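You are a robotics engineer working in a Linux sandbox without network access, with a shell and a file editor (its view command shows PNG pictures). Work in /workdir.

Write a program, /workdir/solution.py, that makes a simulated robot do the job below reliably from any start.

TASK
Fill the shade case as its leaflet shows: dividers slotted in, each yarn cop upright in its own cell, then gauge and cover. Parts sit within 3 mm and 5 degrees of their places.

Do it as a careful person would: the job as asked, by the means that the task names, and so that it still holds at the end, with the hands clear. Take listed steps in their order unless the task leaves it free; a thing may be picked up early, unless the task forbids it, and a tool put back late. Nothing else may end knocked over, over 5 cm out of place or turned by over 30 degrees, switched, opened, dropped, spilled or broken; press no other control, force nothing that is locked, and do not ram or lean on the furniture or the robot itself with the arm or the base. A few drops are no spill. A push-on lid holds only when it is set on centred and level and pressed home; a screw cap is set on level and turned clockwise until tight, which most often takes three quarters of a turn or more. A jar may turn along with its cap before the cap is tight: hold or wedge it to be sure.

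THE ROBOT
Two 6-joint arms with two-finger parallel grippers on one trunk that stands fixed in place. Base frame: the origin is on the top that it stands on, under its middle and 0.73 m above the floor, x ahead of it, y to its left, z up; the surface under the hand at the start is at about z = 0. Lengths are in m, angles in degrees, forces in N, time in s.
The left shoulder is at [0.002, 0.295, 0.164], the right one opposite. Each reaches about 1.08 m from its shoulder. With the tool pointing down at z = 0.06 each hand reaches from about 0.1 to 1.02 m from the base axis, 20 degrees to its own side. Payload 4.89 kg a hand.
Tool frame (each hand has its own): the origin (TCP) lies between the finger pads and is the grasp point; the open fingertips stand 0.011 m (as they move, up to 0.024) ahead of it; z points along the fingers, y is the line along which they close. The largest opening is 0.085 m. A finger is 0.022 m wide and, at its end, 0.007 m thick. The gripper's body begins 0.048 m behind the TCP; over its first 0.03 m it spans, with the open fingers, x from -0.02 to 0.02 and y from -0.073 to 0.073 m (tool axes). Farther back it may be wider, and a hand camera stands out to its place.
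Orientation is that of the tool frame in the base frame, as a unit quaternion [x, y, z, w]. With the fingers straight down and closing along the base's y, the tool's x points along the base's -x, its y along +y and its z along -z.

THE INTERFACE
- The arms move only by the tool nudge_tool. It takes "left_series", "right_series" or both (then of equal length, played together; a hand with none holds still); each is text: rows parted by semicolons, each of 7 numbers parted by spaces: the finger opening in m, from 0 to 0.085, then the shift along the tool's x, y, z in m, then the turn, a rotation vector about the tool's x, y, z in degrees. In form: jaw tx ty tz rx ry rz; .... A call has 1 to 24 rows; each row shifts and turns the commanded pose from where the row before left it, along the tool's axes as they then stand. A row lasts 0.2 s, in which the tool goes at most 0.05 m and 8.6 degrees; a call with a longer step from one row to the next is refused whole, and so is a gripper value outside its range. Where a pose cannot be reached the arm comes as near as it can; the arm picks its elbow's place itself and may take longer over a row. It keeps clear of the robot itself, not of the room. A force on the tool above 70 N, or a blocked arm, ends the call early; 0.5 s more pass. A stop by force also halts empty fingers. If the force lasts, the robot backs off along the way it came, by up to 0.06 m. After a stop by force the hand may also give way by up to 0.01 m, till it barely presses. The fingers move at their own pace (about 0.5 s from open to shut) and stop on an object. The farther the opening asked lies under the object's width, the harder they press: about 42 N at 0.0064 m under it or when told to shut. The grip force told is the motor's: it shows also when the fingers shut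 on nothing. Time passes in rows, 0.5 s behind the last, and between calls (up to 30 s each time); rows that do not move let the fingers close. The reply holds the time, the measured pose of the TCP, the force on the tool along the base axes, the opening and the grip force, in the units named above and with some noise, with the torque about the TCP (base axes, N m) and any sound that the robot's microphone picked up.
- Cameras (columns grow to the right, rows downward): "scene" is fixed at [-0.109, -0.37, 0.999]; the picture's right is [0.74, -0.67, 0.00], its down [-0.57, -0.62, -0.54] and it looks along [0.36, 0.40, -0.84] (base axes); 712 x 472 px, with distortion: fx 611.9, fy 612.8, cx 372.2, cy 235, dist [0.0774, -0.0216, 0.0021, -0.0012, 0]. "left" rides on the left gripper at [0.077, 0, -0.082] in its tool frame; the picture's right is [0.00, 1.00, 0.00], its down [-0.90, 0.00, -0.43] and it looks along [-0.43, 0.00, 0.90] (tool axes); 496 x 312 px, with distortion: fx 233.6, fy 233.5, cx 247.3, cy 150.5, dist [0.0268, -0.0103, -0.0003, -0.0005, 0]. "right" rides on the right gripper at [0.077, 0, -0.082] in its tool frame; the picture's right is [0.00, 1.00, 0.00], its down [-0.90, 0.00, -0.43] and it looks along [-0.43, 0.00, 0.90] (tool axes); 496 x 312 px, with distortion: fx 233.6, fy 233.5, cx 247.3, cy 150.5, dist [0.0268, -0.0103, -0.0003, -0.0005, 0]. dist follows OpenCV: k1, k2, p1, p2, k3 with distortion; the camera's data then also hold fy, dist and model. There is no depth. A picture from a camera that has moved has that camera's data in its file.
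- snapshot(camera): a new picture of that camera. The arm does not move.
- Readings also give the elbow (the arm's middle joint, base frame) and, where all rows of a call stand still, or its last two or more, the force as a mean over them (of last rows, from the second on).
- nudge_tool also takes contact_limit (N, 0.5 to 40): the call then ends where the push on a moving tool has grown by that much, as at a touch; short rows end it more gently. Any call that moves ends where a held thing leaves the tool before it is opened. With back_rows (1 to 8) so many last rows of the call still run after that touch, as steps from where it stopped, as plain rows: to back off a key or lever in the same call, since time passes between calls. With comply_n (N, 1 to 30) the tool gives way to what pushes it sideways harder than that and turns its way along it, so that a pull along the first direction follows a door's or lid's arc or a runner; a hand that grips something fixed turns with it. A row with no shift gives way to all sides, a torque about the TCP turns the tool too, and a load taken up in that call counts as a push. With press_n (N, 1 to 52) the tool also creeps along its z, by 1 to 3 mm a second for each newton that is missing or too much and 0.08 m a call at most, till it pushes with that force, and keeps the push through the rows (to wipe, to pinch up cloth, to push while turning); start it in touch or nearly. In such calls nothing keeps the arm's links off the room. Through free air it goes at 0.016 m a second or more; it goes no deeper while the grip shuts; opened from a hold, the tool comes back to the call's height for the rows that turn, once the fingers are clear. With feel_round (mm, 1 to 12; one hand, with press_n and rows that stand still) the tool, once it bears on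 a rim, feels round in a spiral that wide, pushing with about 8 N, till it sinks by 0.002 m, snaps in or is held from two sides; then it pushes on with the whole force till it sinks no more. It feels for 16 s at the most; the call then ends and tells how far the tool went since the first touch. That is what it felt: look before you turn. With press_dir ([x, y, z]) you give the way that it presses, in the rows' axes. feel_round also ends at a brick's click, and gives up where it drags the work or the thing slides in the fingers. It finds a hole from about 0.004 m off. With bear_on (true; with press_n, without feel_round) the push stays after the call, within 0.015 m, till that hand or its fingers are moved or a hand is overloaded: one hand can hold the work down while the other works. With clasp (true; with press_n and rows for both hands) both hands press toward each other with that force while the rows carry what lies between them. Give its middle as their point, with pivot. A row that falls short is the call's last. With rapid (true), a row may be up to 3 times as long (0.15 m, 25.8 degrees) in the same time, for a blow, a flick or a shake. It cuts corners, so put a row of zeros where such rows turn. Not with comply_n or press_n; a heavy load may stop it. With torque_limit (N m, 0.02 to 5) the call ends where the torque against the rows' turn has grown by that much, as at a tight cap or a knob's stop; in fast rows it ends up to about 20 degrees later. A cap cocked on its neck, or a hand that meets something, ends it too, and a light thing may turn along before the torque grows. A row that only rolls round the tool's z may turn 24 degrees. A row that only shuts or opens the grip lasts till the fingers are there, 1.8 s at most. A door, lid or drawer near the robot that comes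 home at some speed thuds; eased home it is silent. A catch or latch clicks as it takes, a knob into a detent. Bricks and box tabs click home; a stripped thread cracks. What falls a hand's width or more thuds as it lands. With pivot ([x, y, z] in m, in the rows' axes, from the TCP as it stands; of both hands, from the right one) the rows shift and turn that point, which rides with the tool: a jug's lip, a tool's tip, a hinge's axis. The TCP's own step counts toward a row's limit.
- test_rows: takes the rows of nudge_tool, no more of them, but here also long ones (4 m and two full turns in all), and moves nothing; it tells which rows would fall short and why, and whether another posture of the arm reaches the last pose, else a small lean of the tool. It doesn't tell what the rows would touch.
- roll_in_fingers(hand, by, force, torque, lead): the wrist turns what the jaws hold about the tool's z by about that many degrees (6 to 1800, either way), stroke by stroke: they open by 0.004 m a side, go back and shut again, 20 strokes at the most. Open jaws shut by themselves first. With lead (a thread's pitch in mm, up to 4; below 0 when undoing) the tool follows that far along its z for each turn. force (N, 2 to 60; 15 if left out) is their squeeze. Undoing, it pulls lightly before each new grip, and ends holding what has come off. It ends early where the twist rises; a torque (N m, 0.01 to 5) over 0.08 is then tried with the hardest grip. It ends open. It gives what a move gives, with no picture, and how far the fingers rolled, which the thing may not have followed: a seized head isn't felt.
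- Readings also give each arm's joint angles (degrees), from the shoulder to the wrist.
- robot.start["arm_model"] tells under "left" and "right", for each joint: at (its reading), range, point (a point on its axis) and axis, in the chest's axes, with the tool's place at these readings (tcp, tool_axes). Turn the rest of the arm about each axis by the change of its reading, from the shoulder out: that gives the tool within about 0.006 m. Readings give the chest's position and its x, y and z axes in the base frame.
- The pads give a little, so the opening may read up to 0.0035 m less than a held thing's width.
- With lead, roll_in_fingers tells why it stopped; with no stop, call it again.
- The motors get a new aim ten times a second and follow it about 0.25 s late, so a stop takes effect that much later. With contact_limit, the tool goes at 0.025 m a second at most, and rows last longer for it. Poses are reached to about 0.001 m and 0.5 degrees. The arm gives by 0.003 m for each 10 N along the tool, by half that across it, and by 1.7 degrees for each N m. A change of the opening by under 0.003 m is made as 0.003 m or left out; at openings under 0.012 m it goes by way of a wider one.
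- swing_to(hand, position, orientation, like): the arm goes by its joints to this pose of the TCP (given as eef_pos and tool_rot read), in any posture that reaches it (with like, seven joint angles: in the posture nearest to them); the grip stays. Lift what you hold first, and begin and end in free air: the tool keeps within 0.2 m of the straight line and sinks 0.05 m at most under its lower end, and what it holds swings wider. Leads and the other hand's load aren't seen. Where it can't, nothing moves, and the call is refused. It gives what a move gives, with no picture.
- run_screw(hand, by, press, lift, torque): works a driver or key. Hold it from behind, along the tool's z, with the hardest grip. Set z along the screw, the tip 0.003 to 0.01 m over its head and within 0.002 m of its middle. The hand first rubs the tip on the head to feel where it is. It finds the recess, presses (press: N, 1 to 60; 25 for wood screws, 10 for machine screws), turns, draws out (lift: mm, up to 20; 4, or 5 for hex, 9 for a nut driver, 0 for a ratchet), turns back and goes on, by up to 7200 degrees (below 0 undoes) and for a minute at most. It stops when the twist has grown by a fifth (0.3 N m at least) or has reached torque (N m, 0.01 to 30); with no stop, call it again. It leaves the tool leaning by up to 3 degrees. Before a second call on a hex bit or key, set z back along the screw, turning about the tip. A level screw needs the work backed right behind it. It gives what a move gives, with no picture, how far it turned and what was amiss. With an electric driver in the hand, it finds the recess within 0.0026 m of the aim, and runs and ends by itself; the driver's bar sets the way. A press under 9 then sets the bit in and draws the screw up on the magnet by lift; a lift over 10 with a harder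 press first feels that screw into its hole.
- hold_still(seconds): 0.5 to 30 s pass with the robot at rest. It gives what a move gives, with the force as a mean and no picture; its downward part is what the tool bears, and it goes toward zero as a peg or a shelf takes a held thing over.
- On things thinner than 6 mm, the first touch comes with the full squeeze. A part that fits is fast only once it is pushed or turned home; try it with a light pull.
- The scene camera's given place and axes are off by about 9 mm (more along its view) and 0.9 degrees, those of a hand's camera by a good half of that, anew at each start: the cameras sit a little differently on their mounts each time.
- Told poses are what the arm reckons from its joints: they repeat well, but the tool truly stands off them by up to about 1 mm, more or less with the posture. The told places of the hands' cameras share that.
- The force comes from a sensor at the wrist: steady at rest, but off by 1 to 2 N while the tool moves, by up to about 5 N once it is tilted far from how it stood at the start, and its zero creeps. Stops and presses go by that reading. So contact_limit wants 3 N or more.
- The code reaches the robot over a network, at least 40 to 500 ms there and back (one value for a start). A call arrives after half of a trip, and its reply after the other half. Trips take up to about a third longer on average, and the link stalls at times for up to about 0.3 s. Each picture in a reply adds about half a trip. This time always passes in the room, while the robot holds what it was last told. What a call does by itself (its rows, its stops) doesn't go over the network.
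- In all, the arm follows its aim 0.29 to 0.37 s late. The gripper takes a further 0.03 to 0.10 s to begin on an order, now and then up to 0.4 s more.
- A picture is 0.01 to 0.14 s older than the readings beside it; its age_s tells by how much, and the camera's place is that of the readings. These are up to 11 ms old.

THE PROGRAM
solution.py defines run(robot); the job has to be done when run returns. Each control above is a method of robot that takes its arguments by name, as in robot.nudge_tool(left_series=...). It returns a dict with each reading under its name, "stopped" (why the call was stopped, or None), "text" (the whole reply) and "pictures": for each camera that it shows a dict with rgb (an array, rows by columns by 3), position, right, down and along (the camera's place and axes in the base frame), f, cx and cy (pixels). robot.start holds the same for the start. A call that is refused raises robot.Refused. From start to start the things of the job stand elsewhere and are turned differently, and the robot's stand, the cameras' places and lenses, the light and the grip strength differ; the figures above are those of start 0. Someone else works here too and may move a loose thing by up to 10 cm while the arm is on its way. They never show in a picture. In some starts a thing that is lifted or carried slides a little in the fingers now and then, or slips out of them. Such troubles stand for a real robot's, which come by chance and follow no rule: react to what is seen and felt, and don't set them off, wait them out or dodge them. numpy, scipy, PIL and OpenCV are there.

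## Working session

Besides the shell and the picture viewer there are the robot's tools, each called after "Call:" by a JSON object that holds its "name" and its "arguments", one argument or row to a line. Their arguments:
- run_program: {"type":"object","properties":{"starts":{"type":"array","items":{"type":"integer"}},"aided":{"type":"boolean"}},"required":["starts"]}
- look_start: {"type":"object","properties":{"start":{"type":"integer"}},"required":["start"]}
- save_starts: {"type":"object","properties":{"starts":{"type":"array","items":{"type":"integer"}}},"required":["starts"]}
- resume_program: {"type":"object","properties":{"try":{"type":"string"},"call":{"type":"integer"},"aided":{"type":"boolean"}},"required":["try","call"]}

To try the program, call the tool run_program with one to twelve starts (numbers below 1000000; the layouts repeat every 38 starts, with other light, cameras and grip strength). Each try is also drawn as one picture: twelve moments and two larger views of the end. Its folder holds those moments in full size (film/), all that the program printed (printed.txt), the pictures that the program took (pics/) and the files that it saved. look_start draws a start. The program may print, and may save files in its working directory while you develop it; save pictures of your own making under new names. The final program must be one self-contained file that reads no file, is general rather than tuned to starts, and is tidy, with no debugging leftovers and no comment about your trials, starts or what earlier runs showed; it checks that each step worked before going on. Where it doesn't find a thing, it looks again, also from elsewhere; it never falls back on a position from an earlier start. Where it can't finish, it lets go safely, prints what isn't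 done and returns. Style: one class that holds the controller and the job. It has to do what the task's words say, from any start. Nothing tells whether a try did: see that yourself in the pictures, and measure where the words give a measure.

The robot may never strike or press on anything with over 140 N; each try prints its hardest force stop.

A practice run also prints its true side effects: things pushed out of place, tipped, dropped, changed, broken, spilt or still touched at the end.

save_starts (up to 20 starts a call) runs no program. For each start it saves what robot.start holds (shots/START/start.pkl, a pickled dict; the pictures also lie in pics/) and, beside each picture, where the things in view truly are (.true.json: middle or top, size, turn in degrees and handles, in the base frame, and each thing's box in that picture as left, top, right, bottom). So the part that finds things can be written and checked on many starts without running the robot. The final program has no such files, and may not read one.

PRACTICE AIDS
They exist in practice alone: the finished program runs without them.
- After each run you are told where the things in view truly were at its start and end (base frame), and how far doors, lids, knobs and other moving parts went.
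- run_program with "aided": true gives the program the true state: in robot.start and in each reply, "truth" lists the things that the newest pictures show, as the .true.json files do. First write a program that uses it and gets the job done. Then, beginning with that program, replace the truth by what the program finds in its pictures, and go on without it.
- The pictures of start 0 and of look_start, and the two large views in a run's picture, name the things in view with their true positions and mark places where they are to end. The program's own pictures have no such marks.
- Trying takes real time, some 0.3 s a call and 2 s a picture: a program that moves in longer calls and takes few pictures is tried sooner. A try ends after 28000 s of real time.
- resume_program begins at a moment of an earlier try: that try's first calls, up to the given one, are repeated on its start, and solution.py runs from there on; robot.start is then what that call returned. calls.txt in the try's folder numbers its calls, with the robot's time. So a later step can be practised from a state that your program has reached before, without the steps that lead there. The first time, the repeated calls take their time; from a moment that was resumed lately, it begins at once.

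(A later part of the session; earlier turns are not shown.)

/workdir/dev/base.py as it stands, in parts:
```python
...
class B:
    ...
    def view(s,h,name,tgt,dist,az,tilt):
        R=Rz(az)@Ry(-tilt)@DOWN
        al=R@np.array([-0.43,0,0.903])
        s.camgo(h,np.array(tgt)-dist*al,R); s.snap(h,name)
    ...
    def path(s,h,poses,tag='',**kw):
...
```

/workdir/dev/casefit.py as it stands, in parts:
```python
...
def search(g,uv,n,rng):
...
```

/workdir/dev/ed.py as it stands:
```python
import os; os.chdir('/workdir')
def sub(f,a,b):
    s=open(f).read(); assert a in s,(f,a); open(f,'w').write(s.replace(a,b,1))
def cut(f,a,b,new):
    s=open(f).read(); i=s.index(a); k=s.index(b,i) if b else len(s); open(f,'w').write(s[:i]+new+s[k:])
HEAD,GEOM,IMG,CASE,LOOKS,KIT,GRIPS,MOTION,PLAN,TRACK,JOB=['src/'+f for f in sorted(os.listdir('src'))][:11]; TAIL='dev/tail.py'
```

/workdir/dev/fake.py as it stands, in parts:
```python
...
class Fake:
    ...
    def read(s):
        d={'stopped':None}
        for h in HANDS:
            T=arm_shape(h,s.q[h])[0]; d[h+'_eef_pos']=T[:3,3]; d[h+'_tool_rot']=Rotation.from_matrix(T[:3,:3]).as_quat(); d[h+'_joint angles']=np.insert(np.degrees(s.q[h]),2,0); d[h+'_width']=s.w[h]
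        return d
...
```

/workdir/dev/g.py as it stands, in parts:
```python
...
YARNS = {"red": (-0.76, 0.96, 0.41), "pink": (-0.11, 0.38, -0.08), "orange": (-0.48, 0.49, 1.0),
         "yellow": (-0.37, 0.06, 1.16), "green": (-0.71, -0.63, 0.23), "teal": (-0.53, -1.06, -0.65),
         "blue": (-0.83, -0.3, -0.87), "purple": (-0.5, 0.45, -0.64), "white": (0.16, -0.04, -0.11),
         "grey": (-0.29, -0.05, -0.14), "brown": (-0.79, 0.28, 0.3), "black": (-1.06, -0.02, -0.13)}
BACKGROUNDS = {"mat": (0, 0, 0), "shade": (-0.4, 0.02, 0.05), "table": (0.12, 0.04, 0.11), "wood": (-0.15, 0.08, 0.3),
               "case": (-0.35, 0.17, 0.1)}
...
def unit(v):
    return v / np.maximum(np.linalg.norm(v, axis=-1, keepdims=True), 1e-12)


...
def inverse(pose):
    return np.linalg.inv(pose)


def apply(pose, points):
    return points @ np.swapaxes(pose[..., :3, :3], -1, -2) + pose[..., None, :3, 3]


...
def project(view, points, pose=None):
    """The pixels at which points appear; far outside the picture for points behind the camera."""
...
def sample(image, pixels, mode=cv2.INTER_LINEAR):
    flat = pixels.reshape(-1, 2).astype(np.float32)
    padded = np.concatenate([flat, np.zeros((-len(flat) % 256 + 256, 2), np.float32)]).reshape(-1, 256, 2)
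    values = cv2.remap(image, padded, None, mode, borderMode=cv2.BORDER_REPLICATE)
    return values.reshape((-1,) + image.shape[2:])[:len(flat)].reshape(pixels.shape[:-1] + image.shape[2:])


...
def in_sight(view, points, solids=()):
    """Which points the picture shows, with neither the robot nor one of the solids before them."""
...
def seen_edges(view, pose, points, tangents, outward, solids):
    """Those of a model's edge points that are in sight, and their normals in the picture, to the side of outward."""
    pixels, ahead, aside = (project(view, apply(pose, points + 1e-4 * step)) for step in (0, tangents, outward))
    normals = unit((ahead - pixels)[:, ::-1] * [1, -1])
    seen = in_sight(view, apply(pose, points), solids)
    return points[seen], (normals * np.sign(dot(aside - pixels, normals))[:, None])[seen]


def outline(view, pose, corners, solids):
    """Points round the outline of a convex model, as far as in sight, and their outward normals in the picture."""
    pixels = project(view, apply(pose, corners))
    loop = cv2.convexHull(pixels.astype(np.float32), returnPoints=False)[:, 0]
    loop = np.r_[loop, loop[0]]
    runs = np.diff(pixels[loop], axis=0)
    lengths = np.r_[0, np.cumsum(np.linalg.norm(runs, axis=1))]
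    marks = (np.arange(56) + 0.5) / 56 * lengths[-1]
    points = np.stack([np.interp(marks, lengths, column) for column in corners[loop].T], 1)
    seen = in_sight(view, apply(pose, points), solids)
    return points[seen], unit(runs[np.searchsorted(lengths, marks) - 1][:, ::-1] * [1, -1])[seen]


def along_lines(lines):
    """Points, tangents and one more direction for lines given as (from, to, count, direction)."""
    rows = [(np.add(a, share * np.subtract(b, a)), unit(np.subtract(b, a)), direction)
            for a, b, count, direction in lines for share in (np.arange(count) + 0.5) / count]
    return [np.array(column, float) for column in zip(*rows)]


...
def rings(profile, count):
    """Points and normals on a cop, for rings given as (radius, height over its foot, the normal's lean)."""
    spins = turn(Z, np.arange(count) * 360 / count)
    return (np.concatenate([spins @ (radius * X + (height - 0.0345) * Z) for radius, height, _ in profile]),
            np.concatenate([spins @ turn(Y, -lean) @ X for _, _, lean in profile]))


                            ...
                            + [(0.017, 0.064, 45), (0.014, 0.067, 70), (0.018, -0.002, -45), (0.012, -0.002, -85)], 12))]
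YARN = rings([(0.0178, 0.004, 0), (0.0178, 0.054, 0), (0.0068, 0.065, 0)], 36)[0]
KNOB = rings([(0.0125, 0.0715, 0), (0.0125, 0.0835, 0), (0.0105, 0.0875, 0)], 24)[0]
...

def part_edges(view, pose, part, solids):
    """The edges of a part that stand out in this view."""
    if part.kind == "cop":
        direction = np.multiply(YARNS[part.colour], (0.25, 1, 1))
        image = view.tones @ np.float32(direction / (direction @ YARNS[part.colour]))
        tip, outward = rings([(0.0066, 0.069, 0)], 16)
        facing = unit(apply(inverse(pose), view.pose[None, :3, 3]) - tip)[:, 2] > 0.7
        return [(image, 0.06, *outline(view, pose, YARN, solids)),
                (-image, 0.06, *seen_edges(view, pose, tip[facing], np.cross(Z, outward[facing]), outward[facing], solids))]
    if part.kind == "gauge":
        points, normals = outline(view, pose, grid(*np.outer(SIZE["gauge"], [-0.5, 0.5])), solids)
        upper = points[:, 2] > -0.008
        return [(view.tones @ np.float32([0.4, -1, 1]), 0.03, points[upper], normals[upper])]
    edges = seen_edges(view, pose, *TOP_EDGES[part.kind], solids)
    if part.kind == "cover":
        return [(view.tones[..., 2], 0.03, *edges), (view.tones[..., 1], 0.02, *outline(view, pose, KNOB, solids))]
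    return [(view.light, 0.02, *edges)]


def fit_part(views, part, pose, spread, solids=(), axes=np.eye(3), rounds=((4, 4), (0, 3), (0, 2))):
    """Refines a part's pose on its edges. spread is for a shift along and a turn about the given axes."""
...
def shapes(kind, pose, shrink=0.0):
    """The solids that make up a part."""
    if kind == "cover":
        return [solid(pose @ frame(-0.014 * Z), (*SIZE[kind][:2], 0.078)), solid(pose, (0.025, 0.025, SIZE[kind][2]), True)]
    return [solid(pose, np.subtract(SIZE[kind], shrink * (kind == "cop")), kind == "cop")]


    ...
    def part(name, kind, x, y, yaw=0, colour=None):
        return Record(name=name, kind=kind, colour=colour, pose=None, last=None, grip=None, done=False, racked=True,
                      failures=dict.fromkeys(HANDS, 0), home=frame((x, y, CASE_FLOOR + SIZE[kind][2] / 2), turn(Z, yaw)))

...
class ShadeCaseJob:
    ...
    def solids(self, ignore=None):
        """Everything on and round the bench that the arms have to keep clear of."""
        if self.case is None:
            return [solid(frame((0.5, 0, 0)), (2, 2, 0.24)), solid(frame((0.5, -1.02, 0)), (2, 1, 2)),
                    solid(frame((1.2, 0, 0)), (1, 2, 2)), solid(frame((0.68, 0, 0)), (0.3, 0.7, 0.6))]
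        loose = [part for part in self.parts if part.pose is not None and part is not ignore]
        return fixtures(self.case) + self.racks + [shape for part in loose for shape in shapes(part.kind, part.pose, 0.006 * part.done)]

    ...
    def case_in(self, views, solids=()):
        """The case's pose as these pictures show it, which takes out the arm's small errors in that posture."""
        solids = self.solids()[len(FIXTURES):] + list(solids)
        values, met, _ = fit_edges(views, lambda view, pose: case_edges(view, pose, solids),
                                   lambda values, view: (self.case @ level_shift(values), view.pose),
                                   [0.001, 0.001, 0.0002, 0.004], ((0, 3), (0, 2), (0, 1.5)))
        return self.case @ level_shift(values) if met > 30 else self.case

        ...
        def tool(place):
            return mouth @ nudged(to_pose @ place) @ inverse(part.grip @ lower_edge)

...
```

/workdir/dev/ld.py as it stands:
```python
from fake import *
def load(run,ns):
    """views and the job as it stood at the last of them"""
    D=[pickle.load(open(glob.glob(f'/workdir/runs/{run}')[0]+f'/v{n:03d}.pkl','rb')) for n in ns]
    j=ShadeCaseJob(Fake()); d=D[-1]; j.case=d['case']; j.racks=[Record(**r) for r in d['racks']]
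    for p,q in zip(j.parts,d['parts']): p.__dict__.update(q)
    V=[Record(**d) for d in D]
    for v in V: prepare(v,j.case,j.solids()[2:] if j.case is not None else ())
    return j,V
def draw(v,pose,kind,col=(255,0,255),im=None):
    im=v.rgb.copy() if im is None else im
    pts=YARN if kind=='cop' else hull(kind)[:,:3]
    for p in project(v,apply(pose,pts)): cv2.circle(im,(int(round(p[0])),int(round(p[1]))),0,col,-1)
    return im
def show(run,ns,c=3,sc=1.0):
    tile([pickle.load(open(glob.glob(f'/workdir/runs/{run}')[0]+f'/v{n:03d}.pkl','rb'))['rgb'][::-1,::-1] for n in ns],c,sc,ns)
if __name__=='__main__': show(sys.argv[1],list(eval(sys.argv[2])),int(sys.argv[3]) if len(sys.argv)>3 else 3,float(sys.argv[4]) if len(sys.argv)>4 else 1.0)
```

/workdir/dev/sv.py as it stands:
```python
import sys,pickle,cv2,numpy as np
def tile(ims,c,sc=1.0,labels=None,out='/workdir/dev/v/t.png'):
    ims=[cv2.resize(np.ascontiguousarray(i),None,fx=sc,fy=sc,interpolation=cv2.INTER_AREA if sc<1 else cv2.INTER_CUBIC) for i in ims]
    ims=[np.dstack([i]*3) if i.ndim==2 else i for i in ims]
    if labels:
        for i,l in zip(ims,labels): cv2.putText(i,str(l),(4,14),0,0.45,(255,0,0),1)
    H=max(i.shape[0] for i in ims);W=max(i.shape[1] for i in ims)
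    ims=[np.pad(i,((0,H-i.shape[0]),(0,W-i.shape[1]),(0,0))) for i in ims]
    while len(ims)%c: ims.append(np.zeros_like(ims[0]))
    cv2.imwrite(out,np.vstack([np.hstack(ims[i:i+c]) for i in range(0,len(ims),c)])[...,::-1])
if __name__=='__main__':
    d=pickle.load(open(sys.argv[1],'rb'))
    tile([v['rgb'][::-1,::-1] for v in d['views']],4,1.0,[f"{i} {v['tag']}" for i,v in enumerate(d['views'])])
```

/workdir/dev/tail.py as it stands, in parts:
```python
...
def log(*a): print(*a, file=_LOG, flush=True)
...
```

```bash
cd /workdir/dev; cat off.py | head -20; cat > t_ih.py <<'E'
from ld import *
ims=[]
for run,n in [('016_start14',39),('016_start14',88),('016_start0',47),('016_start14',82)]:
    j,(v,)=load(run,[n]); p=[p for p in j.parts if p.name==v.held][0]
    k=4; im=cv2.resize(v.rgb,None,fx=k,fy=k,interpolation=cv2.INTER_CUBIC)
    pose=v.tool@p.grip
    for e in part_edges(v,pose,p,[]):
        for q in project(v,apply(pose,e[2])): cv2.circle(im,tuple(np.round((q+.5)*k-.5).astype(int).tolist()),2,(0,255,255),-1)
    c=project(v,pose[:3,3][None])[0]*k
    ims.append(im[int(c[1])-260:int(c[1])+260,int(c[0])-280:int(c[0])+280][::-1,::-1])
H=min(i.shape[0] for i in ims)
cv2.imwrite('v/t.png',np.vstack([np.hstack([i[:H] for i in ims[:2]]),np.hstack([i[:H] for i in ims[2:]])])[...,::-1])
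E
python t_ih.py; grep -l black /workdir/shots/*/pics/*.true.json | wc -l
```

```text
import sys,glob,pickle,time,os; sys.path.insert(0,'/workdir/dev')
src=''.join(open(f).read() for f in sorted(glob.glob('/workdir/src/*.py')))
open('/workdir/dev/g.py','w').write(src)
from g import *
from sv import tile
np.set_printoptions(suppress=True,precision=2,linewidth=200)
def surveys():
    for f in sorted(glob.glob('/workdir/runs/01[12]_start*/survey.pkl'),key=lambda f:int(f.split('start')[1].split('/')[0])):
        d=pickle.load(open(f,'rb')); d['views']=[Record(**v) for v in d['views']]; d['n']=int(f.split('start')[1].split('/')[0]); yield d
def prep(v):
    v.depth=free_sight(v,None); v.light=((cv2.cvtColor(v.rgb,cv2.COLOR_RGB2GRAY)/np.float32(255))**2.2).astype('f4')
    ref=np.median(v.rgb[v.depth>1],0); v.light/=np.float32((ref.mean()/255)**2.2*2.5); v.tones=tones(v,ref)
def yaw(T): return np.degrees(np.arctan2(T[1,0],T[0,0]))
COL='red pink orange yellow green teal blue purple white grey brown black'.split()
def tpose(t):
    if 'cop' not in t['name']: return frame(t['centre'],turn(Z,t['yaw']))
    if t['centre'][2]<0.03: return frame(t['centre'],turn(Z,t['yaw']-90)@turn(Y,90))
    return frame(t['centre'])
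def ready():
    if os.path.exists('/tmp/ready.pkl'): return pickle.load(open('/tmp/ready.pkl','rb'))
24
```

View /workdir/dev/v/t.png

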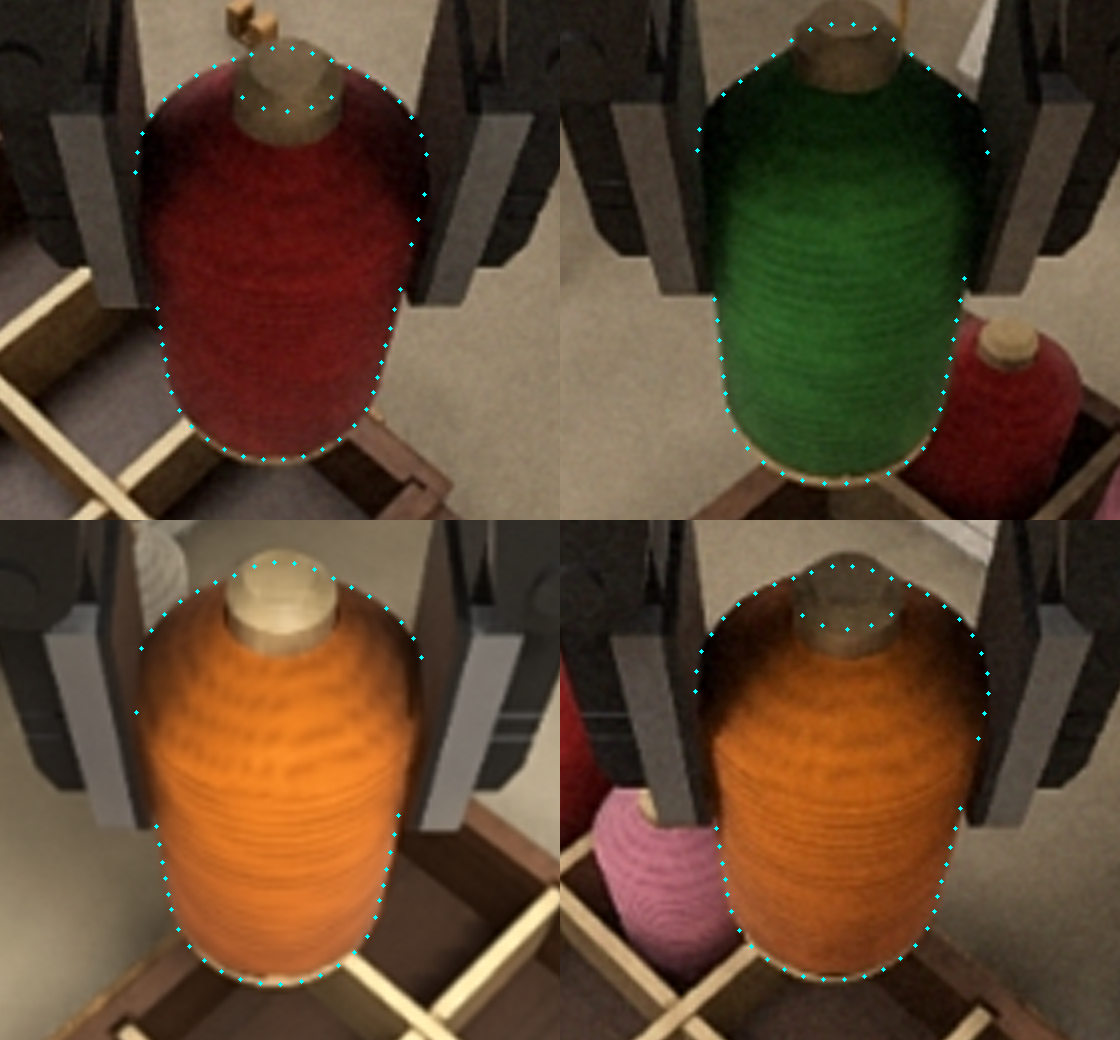

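```bash
cd /workdir/dev; cat > t_pr.py <<'E'
from ld import *
# rectify onto the plane through the cop's axis that faces the camera
ims=[]
for run,n,name in [('016_start14',65,'pink cop'),('016_start14',70,'pink cop'),('016_start0',41,'red cop'),('016_start14',104,'purple cop'),('016_start0',39,'red cop')]:
    j,(v,)=load(run,[n]); p=[p for p in j.parts if p.name==name][0]
    pose=v.tool@p.grip if v.held else p.pose
    pose=fit_part([v],p,pose,[.003]*3+[.03]*3).pose
    e=unit(v.pose[:3,3]-pose[:3,3]); a=pose[:3,2]; s=unit(np.cross(a,e)); print(np.degrees(np.arccos(e@a)),np.linalg.norm(v.pose[:3,3]-pose[:3,3]))
    hs=np.arange(.076,-.008,-.000125); rs=np.arange(-.022,.022,.000125)
    P=pose[:3,3]+(hs[:,None,None]-.0345)*a+rs[None,:,None]*s
    im=sample(v.rgb,project(v,P),cv2.INTER_CUBIC).copy()
    for h in range(0,71,5):
        y=int((.076-h/1e3)/.000125); cv2.line(im,(0,y),(12,y),(255,255,0),1); cv2.putText(im,str(h),(14,y+4),0,.35,(255,255,0))
    for q in YARN[::36]: 
        for sg in (1,-1): cv2.circle(im,(int((sg*np.hypot(*q[:2])+.022)/.000125),int((.076-q[2]-.0345)/.000125)),3,(0,255,255),-1)
    ims.append(im)
cv2.imwrite('v/t.png',np.hstack(ims)[...,::-1])
E
python t_pr.py
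```

```text
31.33792755644095 0.24547940319312966
15.314739312429381 0.14287209432034081
15.780305695182118 0.14095003060191735
65.72163498416381 0.13518644616746092
64.07601376342954 0.13624047834362008
```

View /workdir/dev/v/t.png

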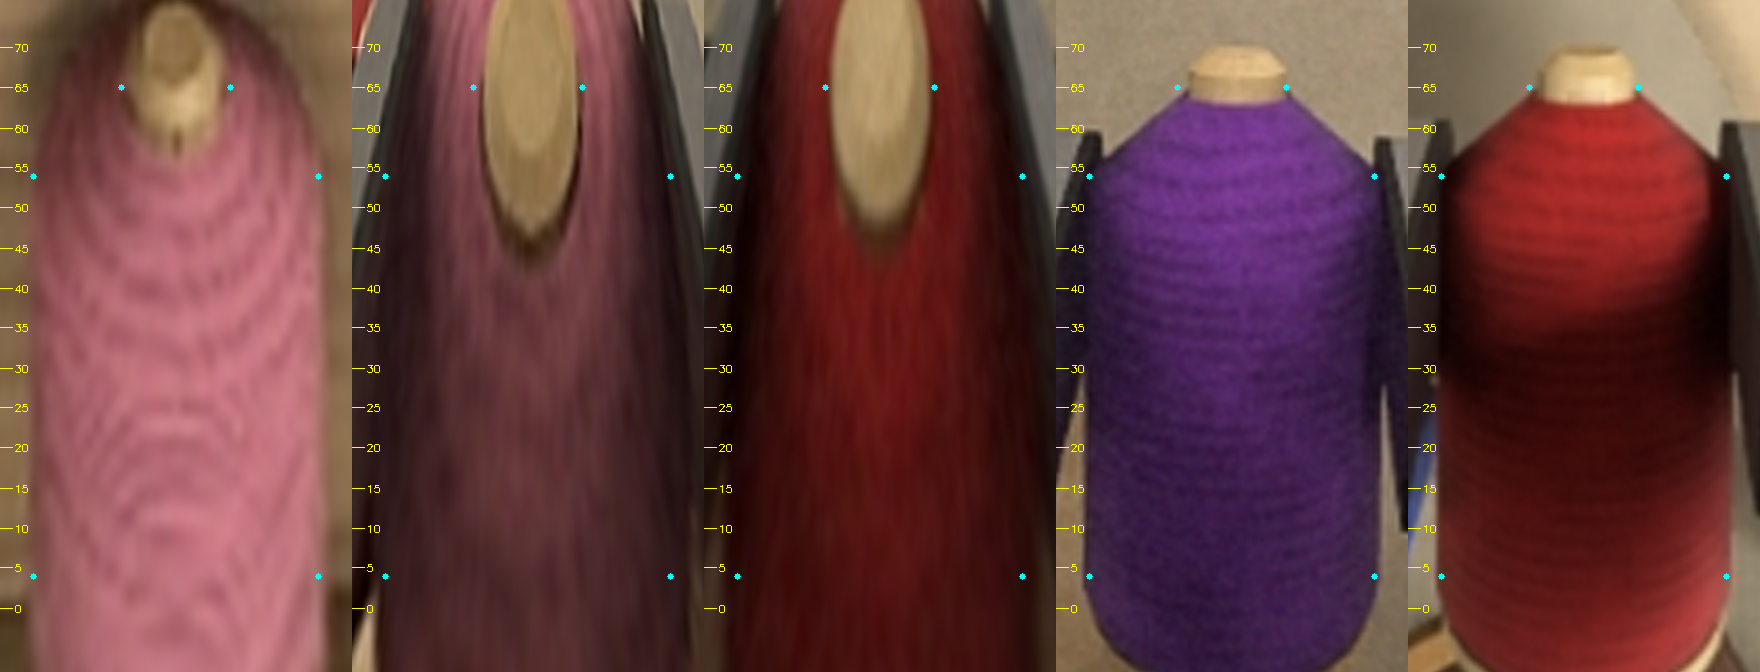

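```bash
cd /workdir/dev; python - <<'E'
from ed import *
sub(LOOKS,'''        tip, outward = rings([(0.0066, 0.069, 0)], 16)
        facing = unit(apply(inverse(pose), view.pose[None, :3, 3]) - tip)[:, 2] > 0.7
        return [(image, 0.06, *outline(view, pose, YARN, solids)),
                (-image, 0.06, *seen_edges(view, pose, tip[facing], np.cross(Z, outward[facing]), outward[facing], solids))]
''','''        (yarn, round_yarn), (tip, round_tip) = outline(view, pose, YARN, solids), outline(view, pose, TIP, solids, 16)
        bare, backed = inside(view, pose, TIP, yarn) < -1.5, inside(view, pose, YARN, tip) > 1.5
        return [(image, 0.06, yarn[bare], round_yarn[bare]), (-image, 0.06, tip[backed], round_tip[backed])]
''')
sub(LOOKS,'''KNOB =''','''TIP = rings([(0.006, 0.065, 0), (0.006, 0.0675, 0), (0.004, 0.069, 0)], 24)[0]
KNOB =''')
sub(IMG,"def outline(view, pose, corners, solids):","def outline(view, pose, corners, solids, count=56):")
sub(IMG,"(np.arange(56) + 0.5) / 56 *","(np.arange(count) + 0.5) / count *")
sub(IMG,'''def along_lines(lines):''','''def inside(view, pose, corners, points):
    """How many pixels inside the outline of a convex model its points appear."""
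    loop = cv2.convexHull(project(view, apply(pose, corners)).astype(np.float32))
    return np.array([cv2.pointPolygonTest(loop, tuple(pixel), True) for pixel in project(view, apply(pose, points))])


def along_lines(lines):''')
E
cat > t_bias.py <<'E'
from ld import *
import g,re
S=[]
if os.path.exists('/tmp/bias.pkl'): S=pickle.load(open('/tmp/bias.pkl','rb'))
else:
  for run in ['016_start0','016_start5','016_start14']:
    L=open(f'/workdir/runs/{run}/log.txt').read().split('\n'); name=None
    for l in L:
        m=re.search(r'PLAN (\w+ cop)',l)
        if m: name=m.group(1); first=True
        m=re.match(r'   (grip|confirm) v(\d+)',l)
        if m and name:
            j,(v,)=load(run,[int(m.group(2))]); p=[p for p in j.parts if p.name==name][0]
            t=[t for t in v.truth if t['name'].startswith(p.colour)]
            if not t or t[0]['tilt']>1: continue
            t=t[0]; sol=j.solids(p)[2:]
            pose=v.tool@p.grip if v.held else p.pose
            kind='hand' if v.held else 'cell' if t['centre'][2]>0.05 else 'bench'
            ci=j.case_in([v],shapes('cop',pose)) if kind!='bench' else j.case
            sd=[t for t in v.truth if 'long' in t['name']]
            S.append((run,kind,v,p,pose,np.array(t['centre']),sol if kind!='hand' else [],ci[:3,3]-j.case[:3,3]))
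  pickle.dump(S,open('/tmp/bias.pkl','wb'))
def ev(label):
    R={}
    for run,kind,v,p,pose,c,sol,ci in S:
        if kind=='hand': f=fit_part([v],p,pose,[0.002,0.0005,0.001,0.003,0.03,0.003],axes=v.tool[:3,:3],rounds=((6,4),(0,3),(0,2)))
        else: f=fit_part([v],p,pose,[0.004,0.004,0.0003,0.002,0.002,0.06],sol,rounds=((8,4),(0,3),(0,2)))
        x=unit(v.tool[:3,0]*[1,1,0]); y=np.cross(Z,x); e=f.pose[:3,3]-c-ci*[1,1,0]
        R.setdefault(kind,[]).append([e@x*1e3,e@y*1e3,e[2]*1e3,np.degrees(f.pose[:3,2]@x),f.share])
    print(label,*[f'{k}{len(r)} m{np.mean(r,0)} s{np.std(r,0)}' for k,r in R.items()],sep='\n   ')
ev('new')
for rb,hb,r in [(0.0178,0.003,.0178),(0.017,0.003,.0178),(0.017,0.004,.018),(0.0178,0.005,.0178)]:
    g.YARN=rings([(rb,hb,0),(r,0.008,0),(r,0.054,0),(0.0063,0.065,0)],36)[0]; ev(f'{rb} {hb} {r}')
E
time python t_bias.py
```

```text
new
   hand35 m[-0.08  1.17  0.12  1.71  0.87] s[1.07 1.14 0.64 0.74 0.07]
   cell57 m[ 0.23  0.97 -0.49  0.    0.63] s[1.47 1.29 0.03 0.01 0.1 ]
   bench13 m[-0.63  0.44 -0.54  0.02  0.91] s[0.61 0.61 0.03 0.01 0.05]
0.0178 0.003 0.0178
   hand35 m[-0.27  1.18  0.16  1.81  0.86] s[1.18 1.14 0.76 0.93 0.09]
   cell57 m[ 0.26  1.01 -0.49  0.    0.64] s[1.51 1.28 0.03 0.01 0.09]
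   bench13 m[-0.66  0.44 -0.54  0.02  0.87] s[0.62 0.61 0.02 0.01 0.06]
0.017 0.003 0.0178
   hand35 m[0.07 1.15 0.2  1.45 0.87] s[1.04 1.11 0.67 0.61 0.06]
   cell57 m[ 0.27  0.98 -0.48  0.    0.65] s[1.54 1.34 0.03 0.01 0.09]
   bench13 m[-0.46  0.46 -0.52  0.01  0.91] s[0.64 0.61 0.03 0.01 0.06]
0.017 0.004 0.018
   hand35 m[0.29 1.15 0.08 1.11 0.85] s[1.03 1.09 0.55 0.52 0.07]
   cell57 m[ 0.39  0.99 -0.49  0.    0.61] s[1.27 1.26 0.03 0.01 0.09]
   bench13 m[-0.3   0.49 -0.52 -0.    0.89] s[0.64 0.61 0.03 0.01 0.06]
0.0178 0.005 0.0178
   hand35 m[0.07 1.16 0.2  1.49 0.87] s[1.01 1.13 0.74 0.58 0.06]
   cell57 m[ 0.35  1.01 -0.49  0.    0.64] s[1.29 1.33 0.03 0.01 0.08]
   bench13 m[-0.55  0.45 -0.53  0.01  0.91] s[0.64 0.62 0.02 0.01 0.05]
real	0m17.721s
user	0m22.278s
sys	0m2.078s
```

```bash
cd /workdir/dev; cat > t_bias2.py <<'E'
from ld import *
S=pickle.load(open('/tmp/bias.pkl','rb'))
R=[]
for run,kind,v,p,pose,c,sol,ci in S:
    if kind!='hand': continue
    ld=[t['centre'] for t in v.truth if 'short' in t['name']]
    if len(ld)<3: continue
    C=np.mean(ld,0); y=v.tool[:3,1]; x=v.tool[:3,0]
    a=(c-v.tool[:3,3])@y; bg=(v.case[:3,3]-C)*[1,1,0]; 
    R.append([a*1e3,(a+bg@y)*1e3,(a+(bg+ci)@y)*1e3])
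    print(run[4:],p.colour,v.hand,f'yaw{np.degrees(np.arctan2(y[1],y[0])):.0f}',np.array(R[-1]),'bg',bg[:2]*1e3,'ci',ci*1e3)
print(np.mean(R,0),np.std(R,0))
E
python t_bias2.py
```

```text
start0 red left yaw-45 [0.35 0.91 0.91] bg [0.97 0.18] ci [0. 0. 0.]
start0 pink right yaw45 [0.1  0.91 0.34] bg [0.97 0.18] ci [-0.5  -0.31 -0.01]
start0 orange right yaw45 [0.04 0.84 0.09] bg [0.97 0.18] ci [-0.54 -0.53 -0.05]
start0 orange right yaw30 [-0.01  0.92  0.36] bg [0.97 0.18] ci [-0.46 -0.31 -0.04]
start0 orange right yaw30 [-0.34  0.58 -0.04] bg [0.97 0.18] ci [-0.52 -0.34 -0.04]
start0 orange right yaw30 [0.21 1.13 0.52] bg [0.97 0.18] ci [-0.51 -0.33 -0.04]
start0 orange right yaw30 [0.21 1.13 0.51] bg [0.97 0.18] ci [-0.51 -0.38 -0.06]
start0 yellow right yaw-30 [0.39 1.14 0.69] bg [0.97 0.18] ci [-0.8  -0.5  -0.03]
start0 green right yaw45 [-0.4   0.41 -0.48] bg [0.97 0.18] ci [-0.78 -0.47 -0.01]
start5 red right yaw135 [-0.49 -1.39  0.28] bg [ 0.85 -0.43] ci [-1.12  1.23 -0.01]
start5 pink right yaw134 [-0.05 -0.95  0.36] bg [ 0.85 -0.43] ci [-0.82  1.03  0.05]
start14 red right yaw-136 [0.79 0.81 1.59] bg [ 0.49 -0.54] ci [-0.19 -0.93  0.05]
start14 red right yaw-136 [0.63 0.66 1.74] bg [ 0.49 -0.54] ci [-0.37 -1.17  0.06]
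start14 red right yaw-136 [1.13 1.15 2.41] bg [ 0.49 -0.54] ci [-0.74 -1.05  0.07]
start14 red right yaw-136 [0.91 0.94 2.24] bg [ 0.49 -0.54] ci [-0.53 -1.32  0.08]
start14 red right yaw-136 [0.66 0.68 2.07] bg [ 0.49 -0.54] ci [-0.84 -1.14  0.08]
start14 red right yaw-136 [0.06 0.08 1.07] bg [ 0.49 -0.54] ci [-0.4  -1.    0.08]
start14 red right yaw-136 [0.73 0.75 2.11] bg [ 0.49 -0.54] ci [-0.9  -1.03  0.08]
start14 red right yaw-136 [1.08 1.1  2.23] bg [ 0.49 -0.54] ci [-0.61 -1.    0.08]
start14 red right yaw-136 [0.48 0.51 1.82] bg [ 0.49 -0.54] ci [-1.07 -0.79  0.08]
start14 pink left yaw-46 [0.31 1.04 0.94] bg [ 0.49 -0.54] ci [0.76 0.88 0.02]
start14 pink right yaw179 [1.36 0.86 1.05] bg [ 0.49 -0.54] ci [-0.19 -0.02  0.17]
start14 pink right yaw179 [2.19 1.69 1.56] bg [ 0.49 -0.54] ci [ 0.13 -0.18  0.2 ]
start14 pink right yaw179 [1.96 1.46 1.48] bg [ 0.49 -0.54] ci [-0.02  0.17  0.21]
start14 orange right yaw135 [2.08 1.35 1.59] bg [ 0.49 -0.54] ci [0.37 0.71 0.22]
start14 yellow right yaw149 [1.19 0.5  0.58] bg [ 0.49 -0.54] ci [0.66 1.25 0.13]
start14 green right yaw134 [1.85 1.12 1.34] bg [ 0.49 -0.54] ci [-0.21  0.1   0.  ]
start14 teal right yaw-151 [0.61 0.45 0.46] bg [ 0.49 -0.54] ci [ 0.28 -0.53  0.05]
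start14 blue right yaw134 [1.3  0.57 0.37] bg [ 0.49 -0.54] ci [0.51 0.22 0.05]
start14 blue right yaw134 [1.94 1.21 1.08] bg [ 0.49 -0.54] ci [0.41 0.22 0.02]
start14 white right yaw134 [1.35 0.62 0.19] bg [ 0.49 -0.54] ci [ 0.08 -0.52 -0.05]
start14 grey right yaw134 [ 1.02  0.29 -0.61] bg [ 0.49 -0.54] ci [ 0.51 -0.76  0.05]
start14 grey right yaw-136 [1.02 1.04 1.31] bg [ 0.49 -0.54] ci [ 0.6  -1.02 -0.  ]
start14 grey right yaw-136 [0.85 0.87 1.57] bg [ 0.49 -0.54] ci [ 0.18 -1.19 -0.04]
start14 brown right yaw134 [1.23 0.5  0.5 ] bg [ 0.49 -0.54] ci [0. 0. 0.]
[0.76 0.74 0.98] [0.71 0.58 0.78]
```

```bash
cd /workdir/dev; python - <<'E'
import pickle
for run,ns in (('016_start0',(70,71,72,76)),('016_start5',(50,51,56))):
  for n in ns:
    d=pickle.load(open(f'../runs/{run}/v{n:03d}.pkl','rb'))
    print(run,n,[(t['name'][:5],[round(c*1e3) for c in t['centre']],t['yaw'] if 'div' in t['name'] else '',t['tilt']) for t in d['truth'] if 'div' in t['name'] or t['centre'][2]>.05][:8])
E
python ld.py 016_start0 "[70,71,76]" 3 1.0; cat ../runs/016_start0/printed.txt | tail -5; tail -22 ../runs/016_start0/calls.txt | cut -c1-150
```

```text
016_start0 70 [('long ', [329, 89, 32], -90.0, 0), ('long ', [379, 89, 32], -90.0, 0), ('short', [354, 40, 32], 0.0, 0), ('short', [354, 90, 32], 0.0, 0), ('short', [354, 139, 32], 0.0, 0), ('red y', [406, 164, 52], '', 0), ('pink ', [403, 115, 52], '', 0), ('orang', [404, 66, 52], '', 0)]
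016_start0 71 [('long ', [332, 92, 37], -88.0, 2), ('long ', [382, 94, 39], -88.0, 2), ('short', [359, 43, 37], 2.0, 2), ('short', [358, 93, 38], 2.0, 2), ('short', [355, 143, 39], 2.0, 2), ('red y', [404, 168, 61], '', 2), ('pink ', [406, 118, 60], '', 2), ('orang', [404, 71, 59], '', 2)]
016_start0 72 [('long ', [332, 92, 37], -88.0, 2), ('long ', [382, 94, 39], -88.0, 2), ('short', [359, 43, 37], 2.0, 2), ('short', [358, 93, 38], 2.0, 2), ('short', [356, 143, 39], 2.0, 2), ('red y', [404, 168, 61], '', 2), ('pink ', [406, 118, 60], '', 2), ('orang', [404, 71, 59], '', 2)]
016_start0 76 [('long ', [333, 92, 37], -88.0, 2), ('long ', [383, 94, 39], -88.0, 2), ('short', [359, 43, 37], 2.0, 2), ('short', [358, 93, 38], 2.0, 2), ('short', [356, 143, 39], 2.0, 2), ('red y', [404, 168, 61], '', 2), ('pink ', [406, 118, 60], '', 2), ('orang', [404, 71, 59], '', 2)]
016_start5 50 [('long ', [281, -10, 32], -90.0, 0), ('long ', [331, -10, 32], -90.0, 0), ('short', [305, -10, 32], 0.0, 0), ('short', [306, 40, 32], 0.0, 0), ('short', [306, -59, 32], 0.0, 0), ('red y', [356, 65, 52], '', 0), ('pink ', [355, 14, 52], '', 0)]
016_start5 51 [('long ', [281, -10, 32], -90.0, 0), ('long ', [331, -11, 32], -90.0, 0), ('short', [306, -11, 32], 0.0, 0), ('short', [306, 39, 32], 0.0, 0), ('short', [306, -60, 32], 0.0, 0), ('red y', [357, 64, 52], '', 0), ('pink ', [361, 18, 140], '', 25)]
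016_start5 56 [('long ', [281, -10, 32], -90.0, 0), ('long ', [331, -11, 32], -90.0, 0), ('short', [306, -10, 32], 0.0, 0), ('short', [306, 39, 32], 0.0, 0), ('short', [306, -60, 32], 0.0, 0), ('red y', [357, 65, 52], '', 0), ('pink ', [361, 19, 141], '', 26)]
Stopped: the green cop could not be set down.
Not done: green cop, teal cop, blue cop, purple cop, white cop, grey cop, brown cop, black cop, gauge, cover.
550 964.4 s nudge_tool
551 965.6 s nudge_tool
552 966.7 s nudge_tool
553 969.9 s nudge_tool
554 972.5 s nudge_tool
555 974.2 s nudge_tool
556 974.4 s snapshot
557 975.6 s nudge_tool
558 976.8 s nudge_tool
559 977.9 s nudge_tool
560 981.1 s nudge_tool
561 983.4 s nudge_tool
562 985.2 s nudge_tool
563 985.4 s snapshot
564 986.6 s nudge_tool
565 987.8 s nudge_tool
566 990.9 s nudge_tool
567 993.5 s nudge_tool
568 996.2 s nudge_tool
569 997.5 s nudge_tool
570 999.2 s nudge_tool
571 1003.4 s nudge_tool
```

View /workdir/dev/v/t.png

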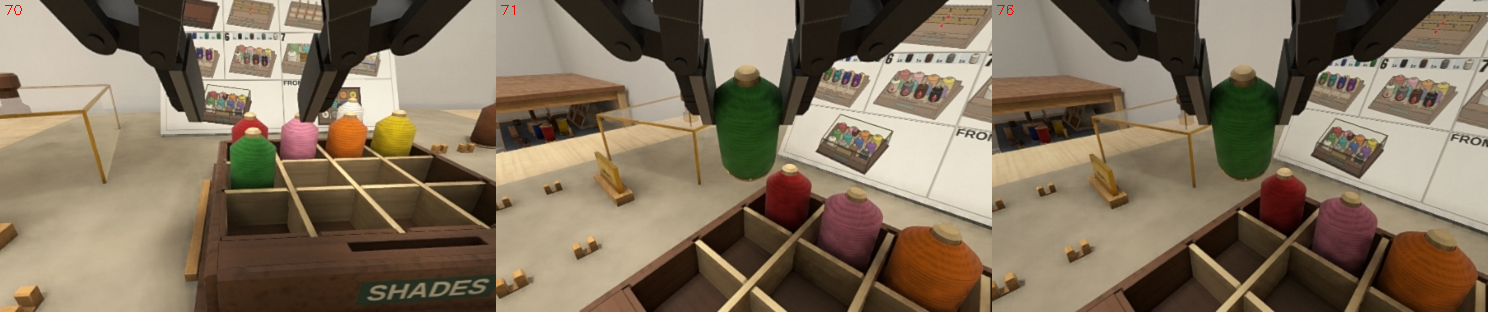

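```bash
cd /workdir/dev; cat > t_tip.py <<'E'
from ld import *
import g
j,V=load('016_start14',range(132,147))
T={t['name'].split()[0]:np.array(t['centre']) for v in V for t in v.truth if 'cop' in t['name']}
cops=[p for p in j.parts if p.kind=='cop']
for p in cops: p.pose=j.case@p.home
# tip tone
tt=[]
for v in V:
    for p in cops:
        if p.colour in T:
            q=(T[p.colour]+0.0345*Z+[.0005,-.0005,0])[None]
            if in_sight(v,q)[0]: tt.append(sample(v.tones,project(v,q))[0])
print(np.percentile(tt,[10,50,90],axis=0))
tile([v.rgb[::-1,::-1] for v in V[:6]],3,1.0,list(range(6)))
E
python t_tip.py
```

```text
[[-0.01 -0.02  0.03]
 [ 0.24  0.02  0.11]
 [ 0.33  0.07  0.18]]
```

View /workdir/dev/v/t.png

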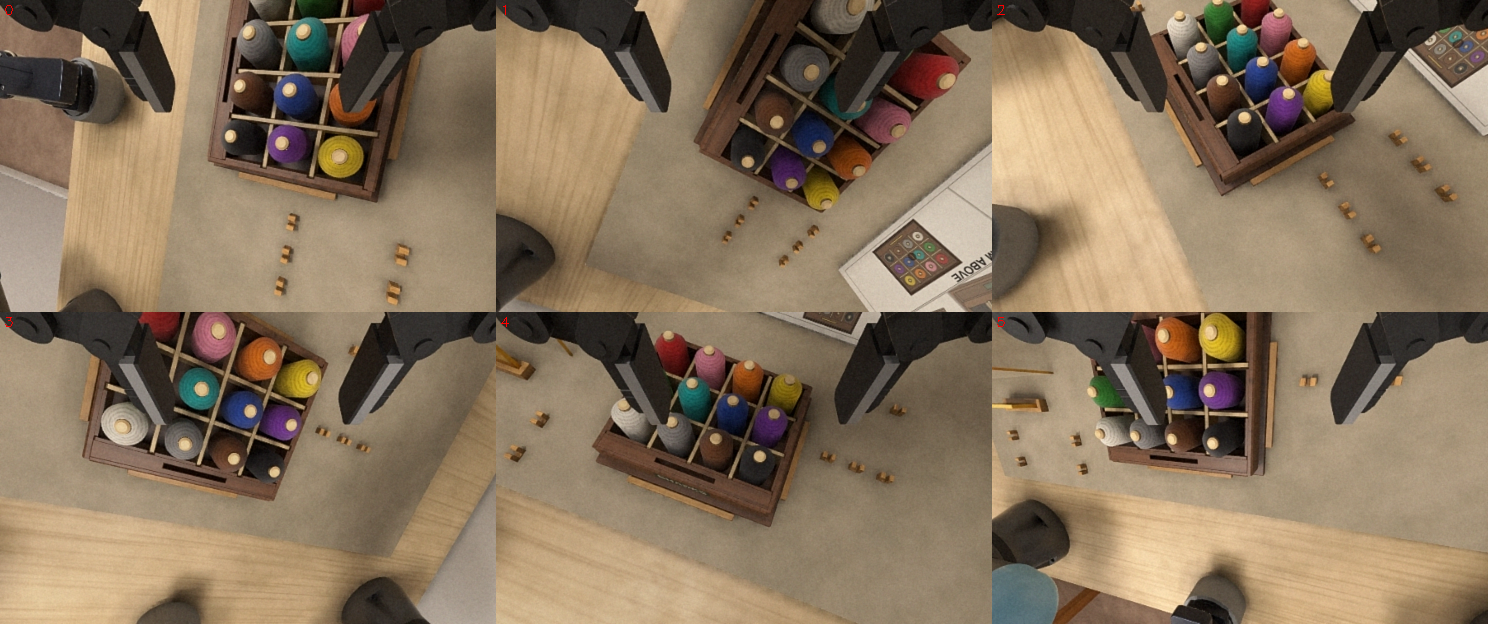

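```bash
cd /workdir/dev; python - <<'E'
from ed import *
cut(LOOKS,'''    if part.kind == "cop":
        direction =''','''    if part.kind == "gauge":''','''    if part.kind == "cop":
        (yarn, round_yarn), (tip, round_tip) = outline(view, pose, YARN, solids), outline(view, pose, TIP, solids, 16)
        bare, backed = inside(view, pose, TIP, yarn) < -1.5, inside(view, pose, YARN, tip) > 1.5
        edges = [(contrast(view, TIP_TONES, YARNS[part.colour]), 0.06, tip[backed], round_tip[backed]),
                 (contrast(view, YARNS[part.colour], 0), 0.06, yarn[bare], round_yarn[bare])]
        return edges[:1] if part.done else edges
''')
sub(LOOKS,'''def part_edges(''','''def contrast(view, first, second):
    """An image that falls by 1 from where the picture has the first tones to where it has the second."""
    change = np.subtract(first, second)
    direction = change * (0.25, 1, 1)
    return view.tones @ np.float32(direction / (direction @ change))


def part_edges(''')
sub(LOOKS,'''"""The edges of a part that stand out in this view."""''','''"""The edges of a part that stand out in this view; of a cop among the others in the case, only its tip does."""''')
sub(LOOKS,"YARN = rings([(0.0178, 0.004, 0), (0.0178, 0.054, 0), (0.0068, 0.065, 0)], 36)[0]","YARN = rings([(0.017, 0.004, 0), (0.018, 0.008, 0), (0.018, 0.054, 0), (0.0063, 0.065, 0)], 36)[0]")
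sub(HEAD,'BACKGROUNDS =','TIP_TONES = (0.2, 0.03, 0.13)\nBACKGROUNDS =')
E
cat > t_tip.py <<'E'
from ld import *
import g
j,V=load('016_start14',range(132,147))
T={t['name'].split()[0]:np.array(t['centre']) for v in V for t in v.truth if 'cop' in t['name']}
cops=[p for p in j.parts if p.kind=='cop']
for p in cops: p.pose=j.case@p.home; p.done=True
for k in range(0,15,5):
    vs=V[k:k+5]; case=j.case_in(vs); print('case',(case-j.case)[:3,3]*1e3)
    out=[]
    for p in cops:
        f=fit_part(vs,p,case@p.home,[.003,.003,.0002,.001,.001,.01],j.solids(p)[2:],rounds=((3,3),(0,2),(0,1.5)))
        tr=(T[p.colour]-[.356,.04,0]-p.home[:3,3])[:2]*1e3 if p.colour in T else np.zeros(2)
        e=(f.pose-case@p.home)[:2,3]*1e3
        out.append(f'{p.colour} {e[0]:.1f},{e[1]:.1f} ({tr[0]:.0f},{tr[1]:.0f}) {f.share:.2f}/{f.tried}')
    print(' | '.join(out))
E
python t_tip.py; python t_bias.py 2>&1 | head -4
```

```text
case [ 1.07 -0.48 -0.01]
red -2.5,-3.0 (-1,-2) 0.95/21 | pink -0.6,-1.3 (-1,-2) 0.86/51 | orange -0.9,-0.7 (-2,-1) 0.89/47 | yellow -1.0,0.4 (-2,-0) 0.88/59 | green 0.0,0.0 (-3,-1) 0.00/5 | teal 1.0,-1.4 (1,-2) 0.96/55 | blue -1.7,0.1 (-2,0) 0.91/75 | purple 0.1,3.4 (0,3) 0.92/76 | white -0.3,0.7 (-1,0) 1.00/31 | grey 0.4,-1.1 (0,-1) 0.85/68 | brown -0.1,0.1 (-1,0) 0.90/77 | black -1.6,1.9 (0,0) 0.97/80
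case [-0.47  0.21 -0.01]
red -1.1,-1.1 (-1,-2) 0.83/24 | pink -1.3,-1.2 (-1,-2) 0.83/36 | orange -0.7,-0.7 (-2,-1) 0.75/68 | yellow -1.0,0.1 (-2,-0) 0.82/74 | green -2.9,-0.8 (-3,-1) 0.90/40 | teal 0.7,-1.6 (1,-2) 0.86/36 | blue -2.0,-0.0 (-2,0) 0.77/73 | purple 0.0,3.6 (0,3) 0.75/79 | white -0.6,0.1 (-1,0) 0.74/61 | grey 0.1,-1.4 (0,-1) 0.75/69 | brown -0.2,0.3 (-1,0) 0.76/78 | black -1.4,2.0 (0,0) 0.81/80
case [ 1.11 -1.3  -0.13]
red 0.0,0.0 (-1,-2) 0.00/0 | pink -0.5,-1.0 (-1,-2) 0.82/17 | orange -1.2,-0.4 (-2,-1) 0.91/43 | yellow -1.4,0.3 (-2,-0) 0.84/50 | green -2.2,-1.4 (-3,-1) 0.83/18 | teal 0.9,-1.3 (1,-2) 0.92/52 | blue -1.9,0.4 (-2,0) 0.92/50 | purple 0.6,3.9 (0,3) 0.82/74 | white -0.8,0.4 (-1,0) 0.96/23 | grey 0.3,-0.8 (0,-1) 0.80/51 | brown -0.5,0.5 (-1,0) 0.77/61 | black -1.4,2.5 (0,0) 0.79/76
new
   hand35 m[0.29 1.16 0.08 1.11 0.85] s[1.03 1.09 0.55 0.54 0.07]
   cell57 m[ 0.43  0.97 -0.49  0.    0.61] s[1.27 1.25 0.03 0.01 0.09]
   bench13 m[-0.29  0.49 -0.52 -0.    0.89] s[0.65 0.61 0.03 0.01 0.06]
```

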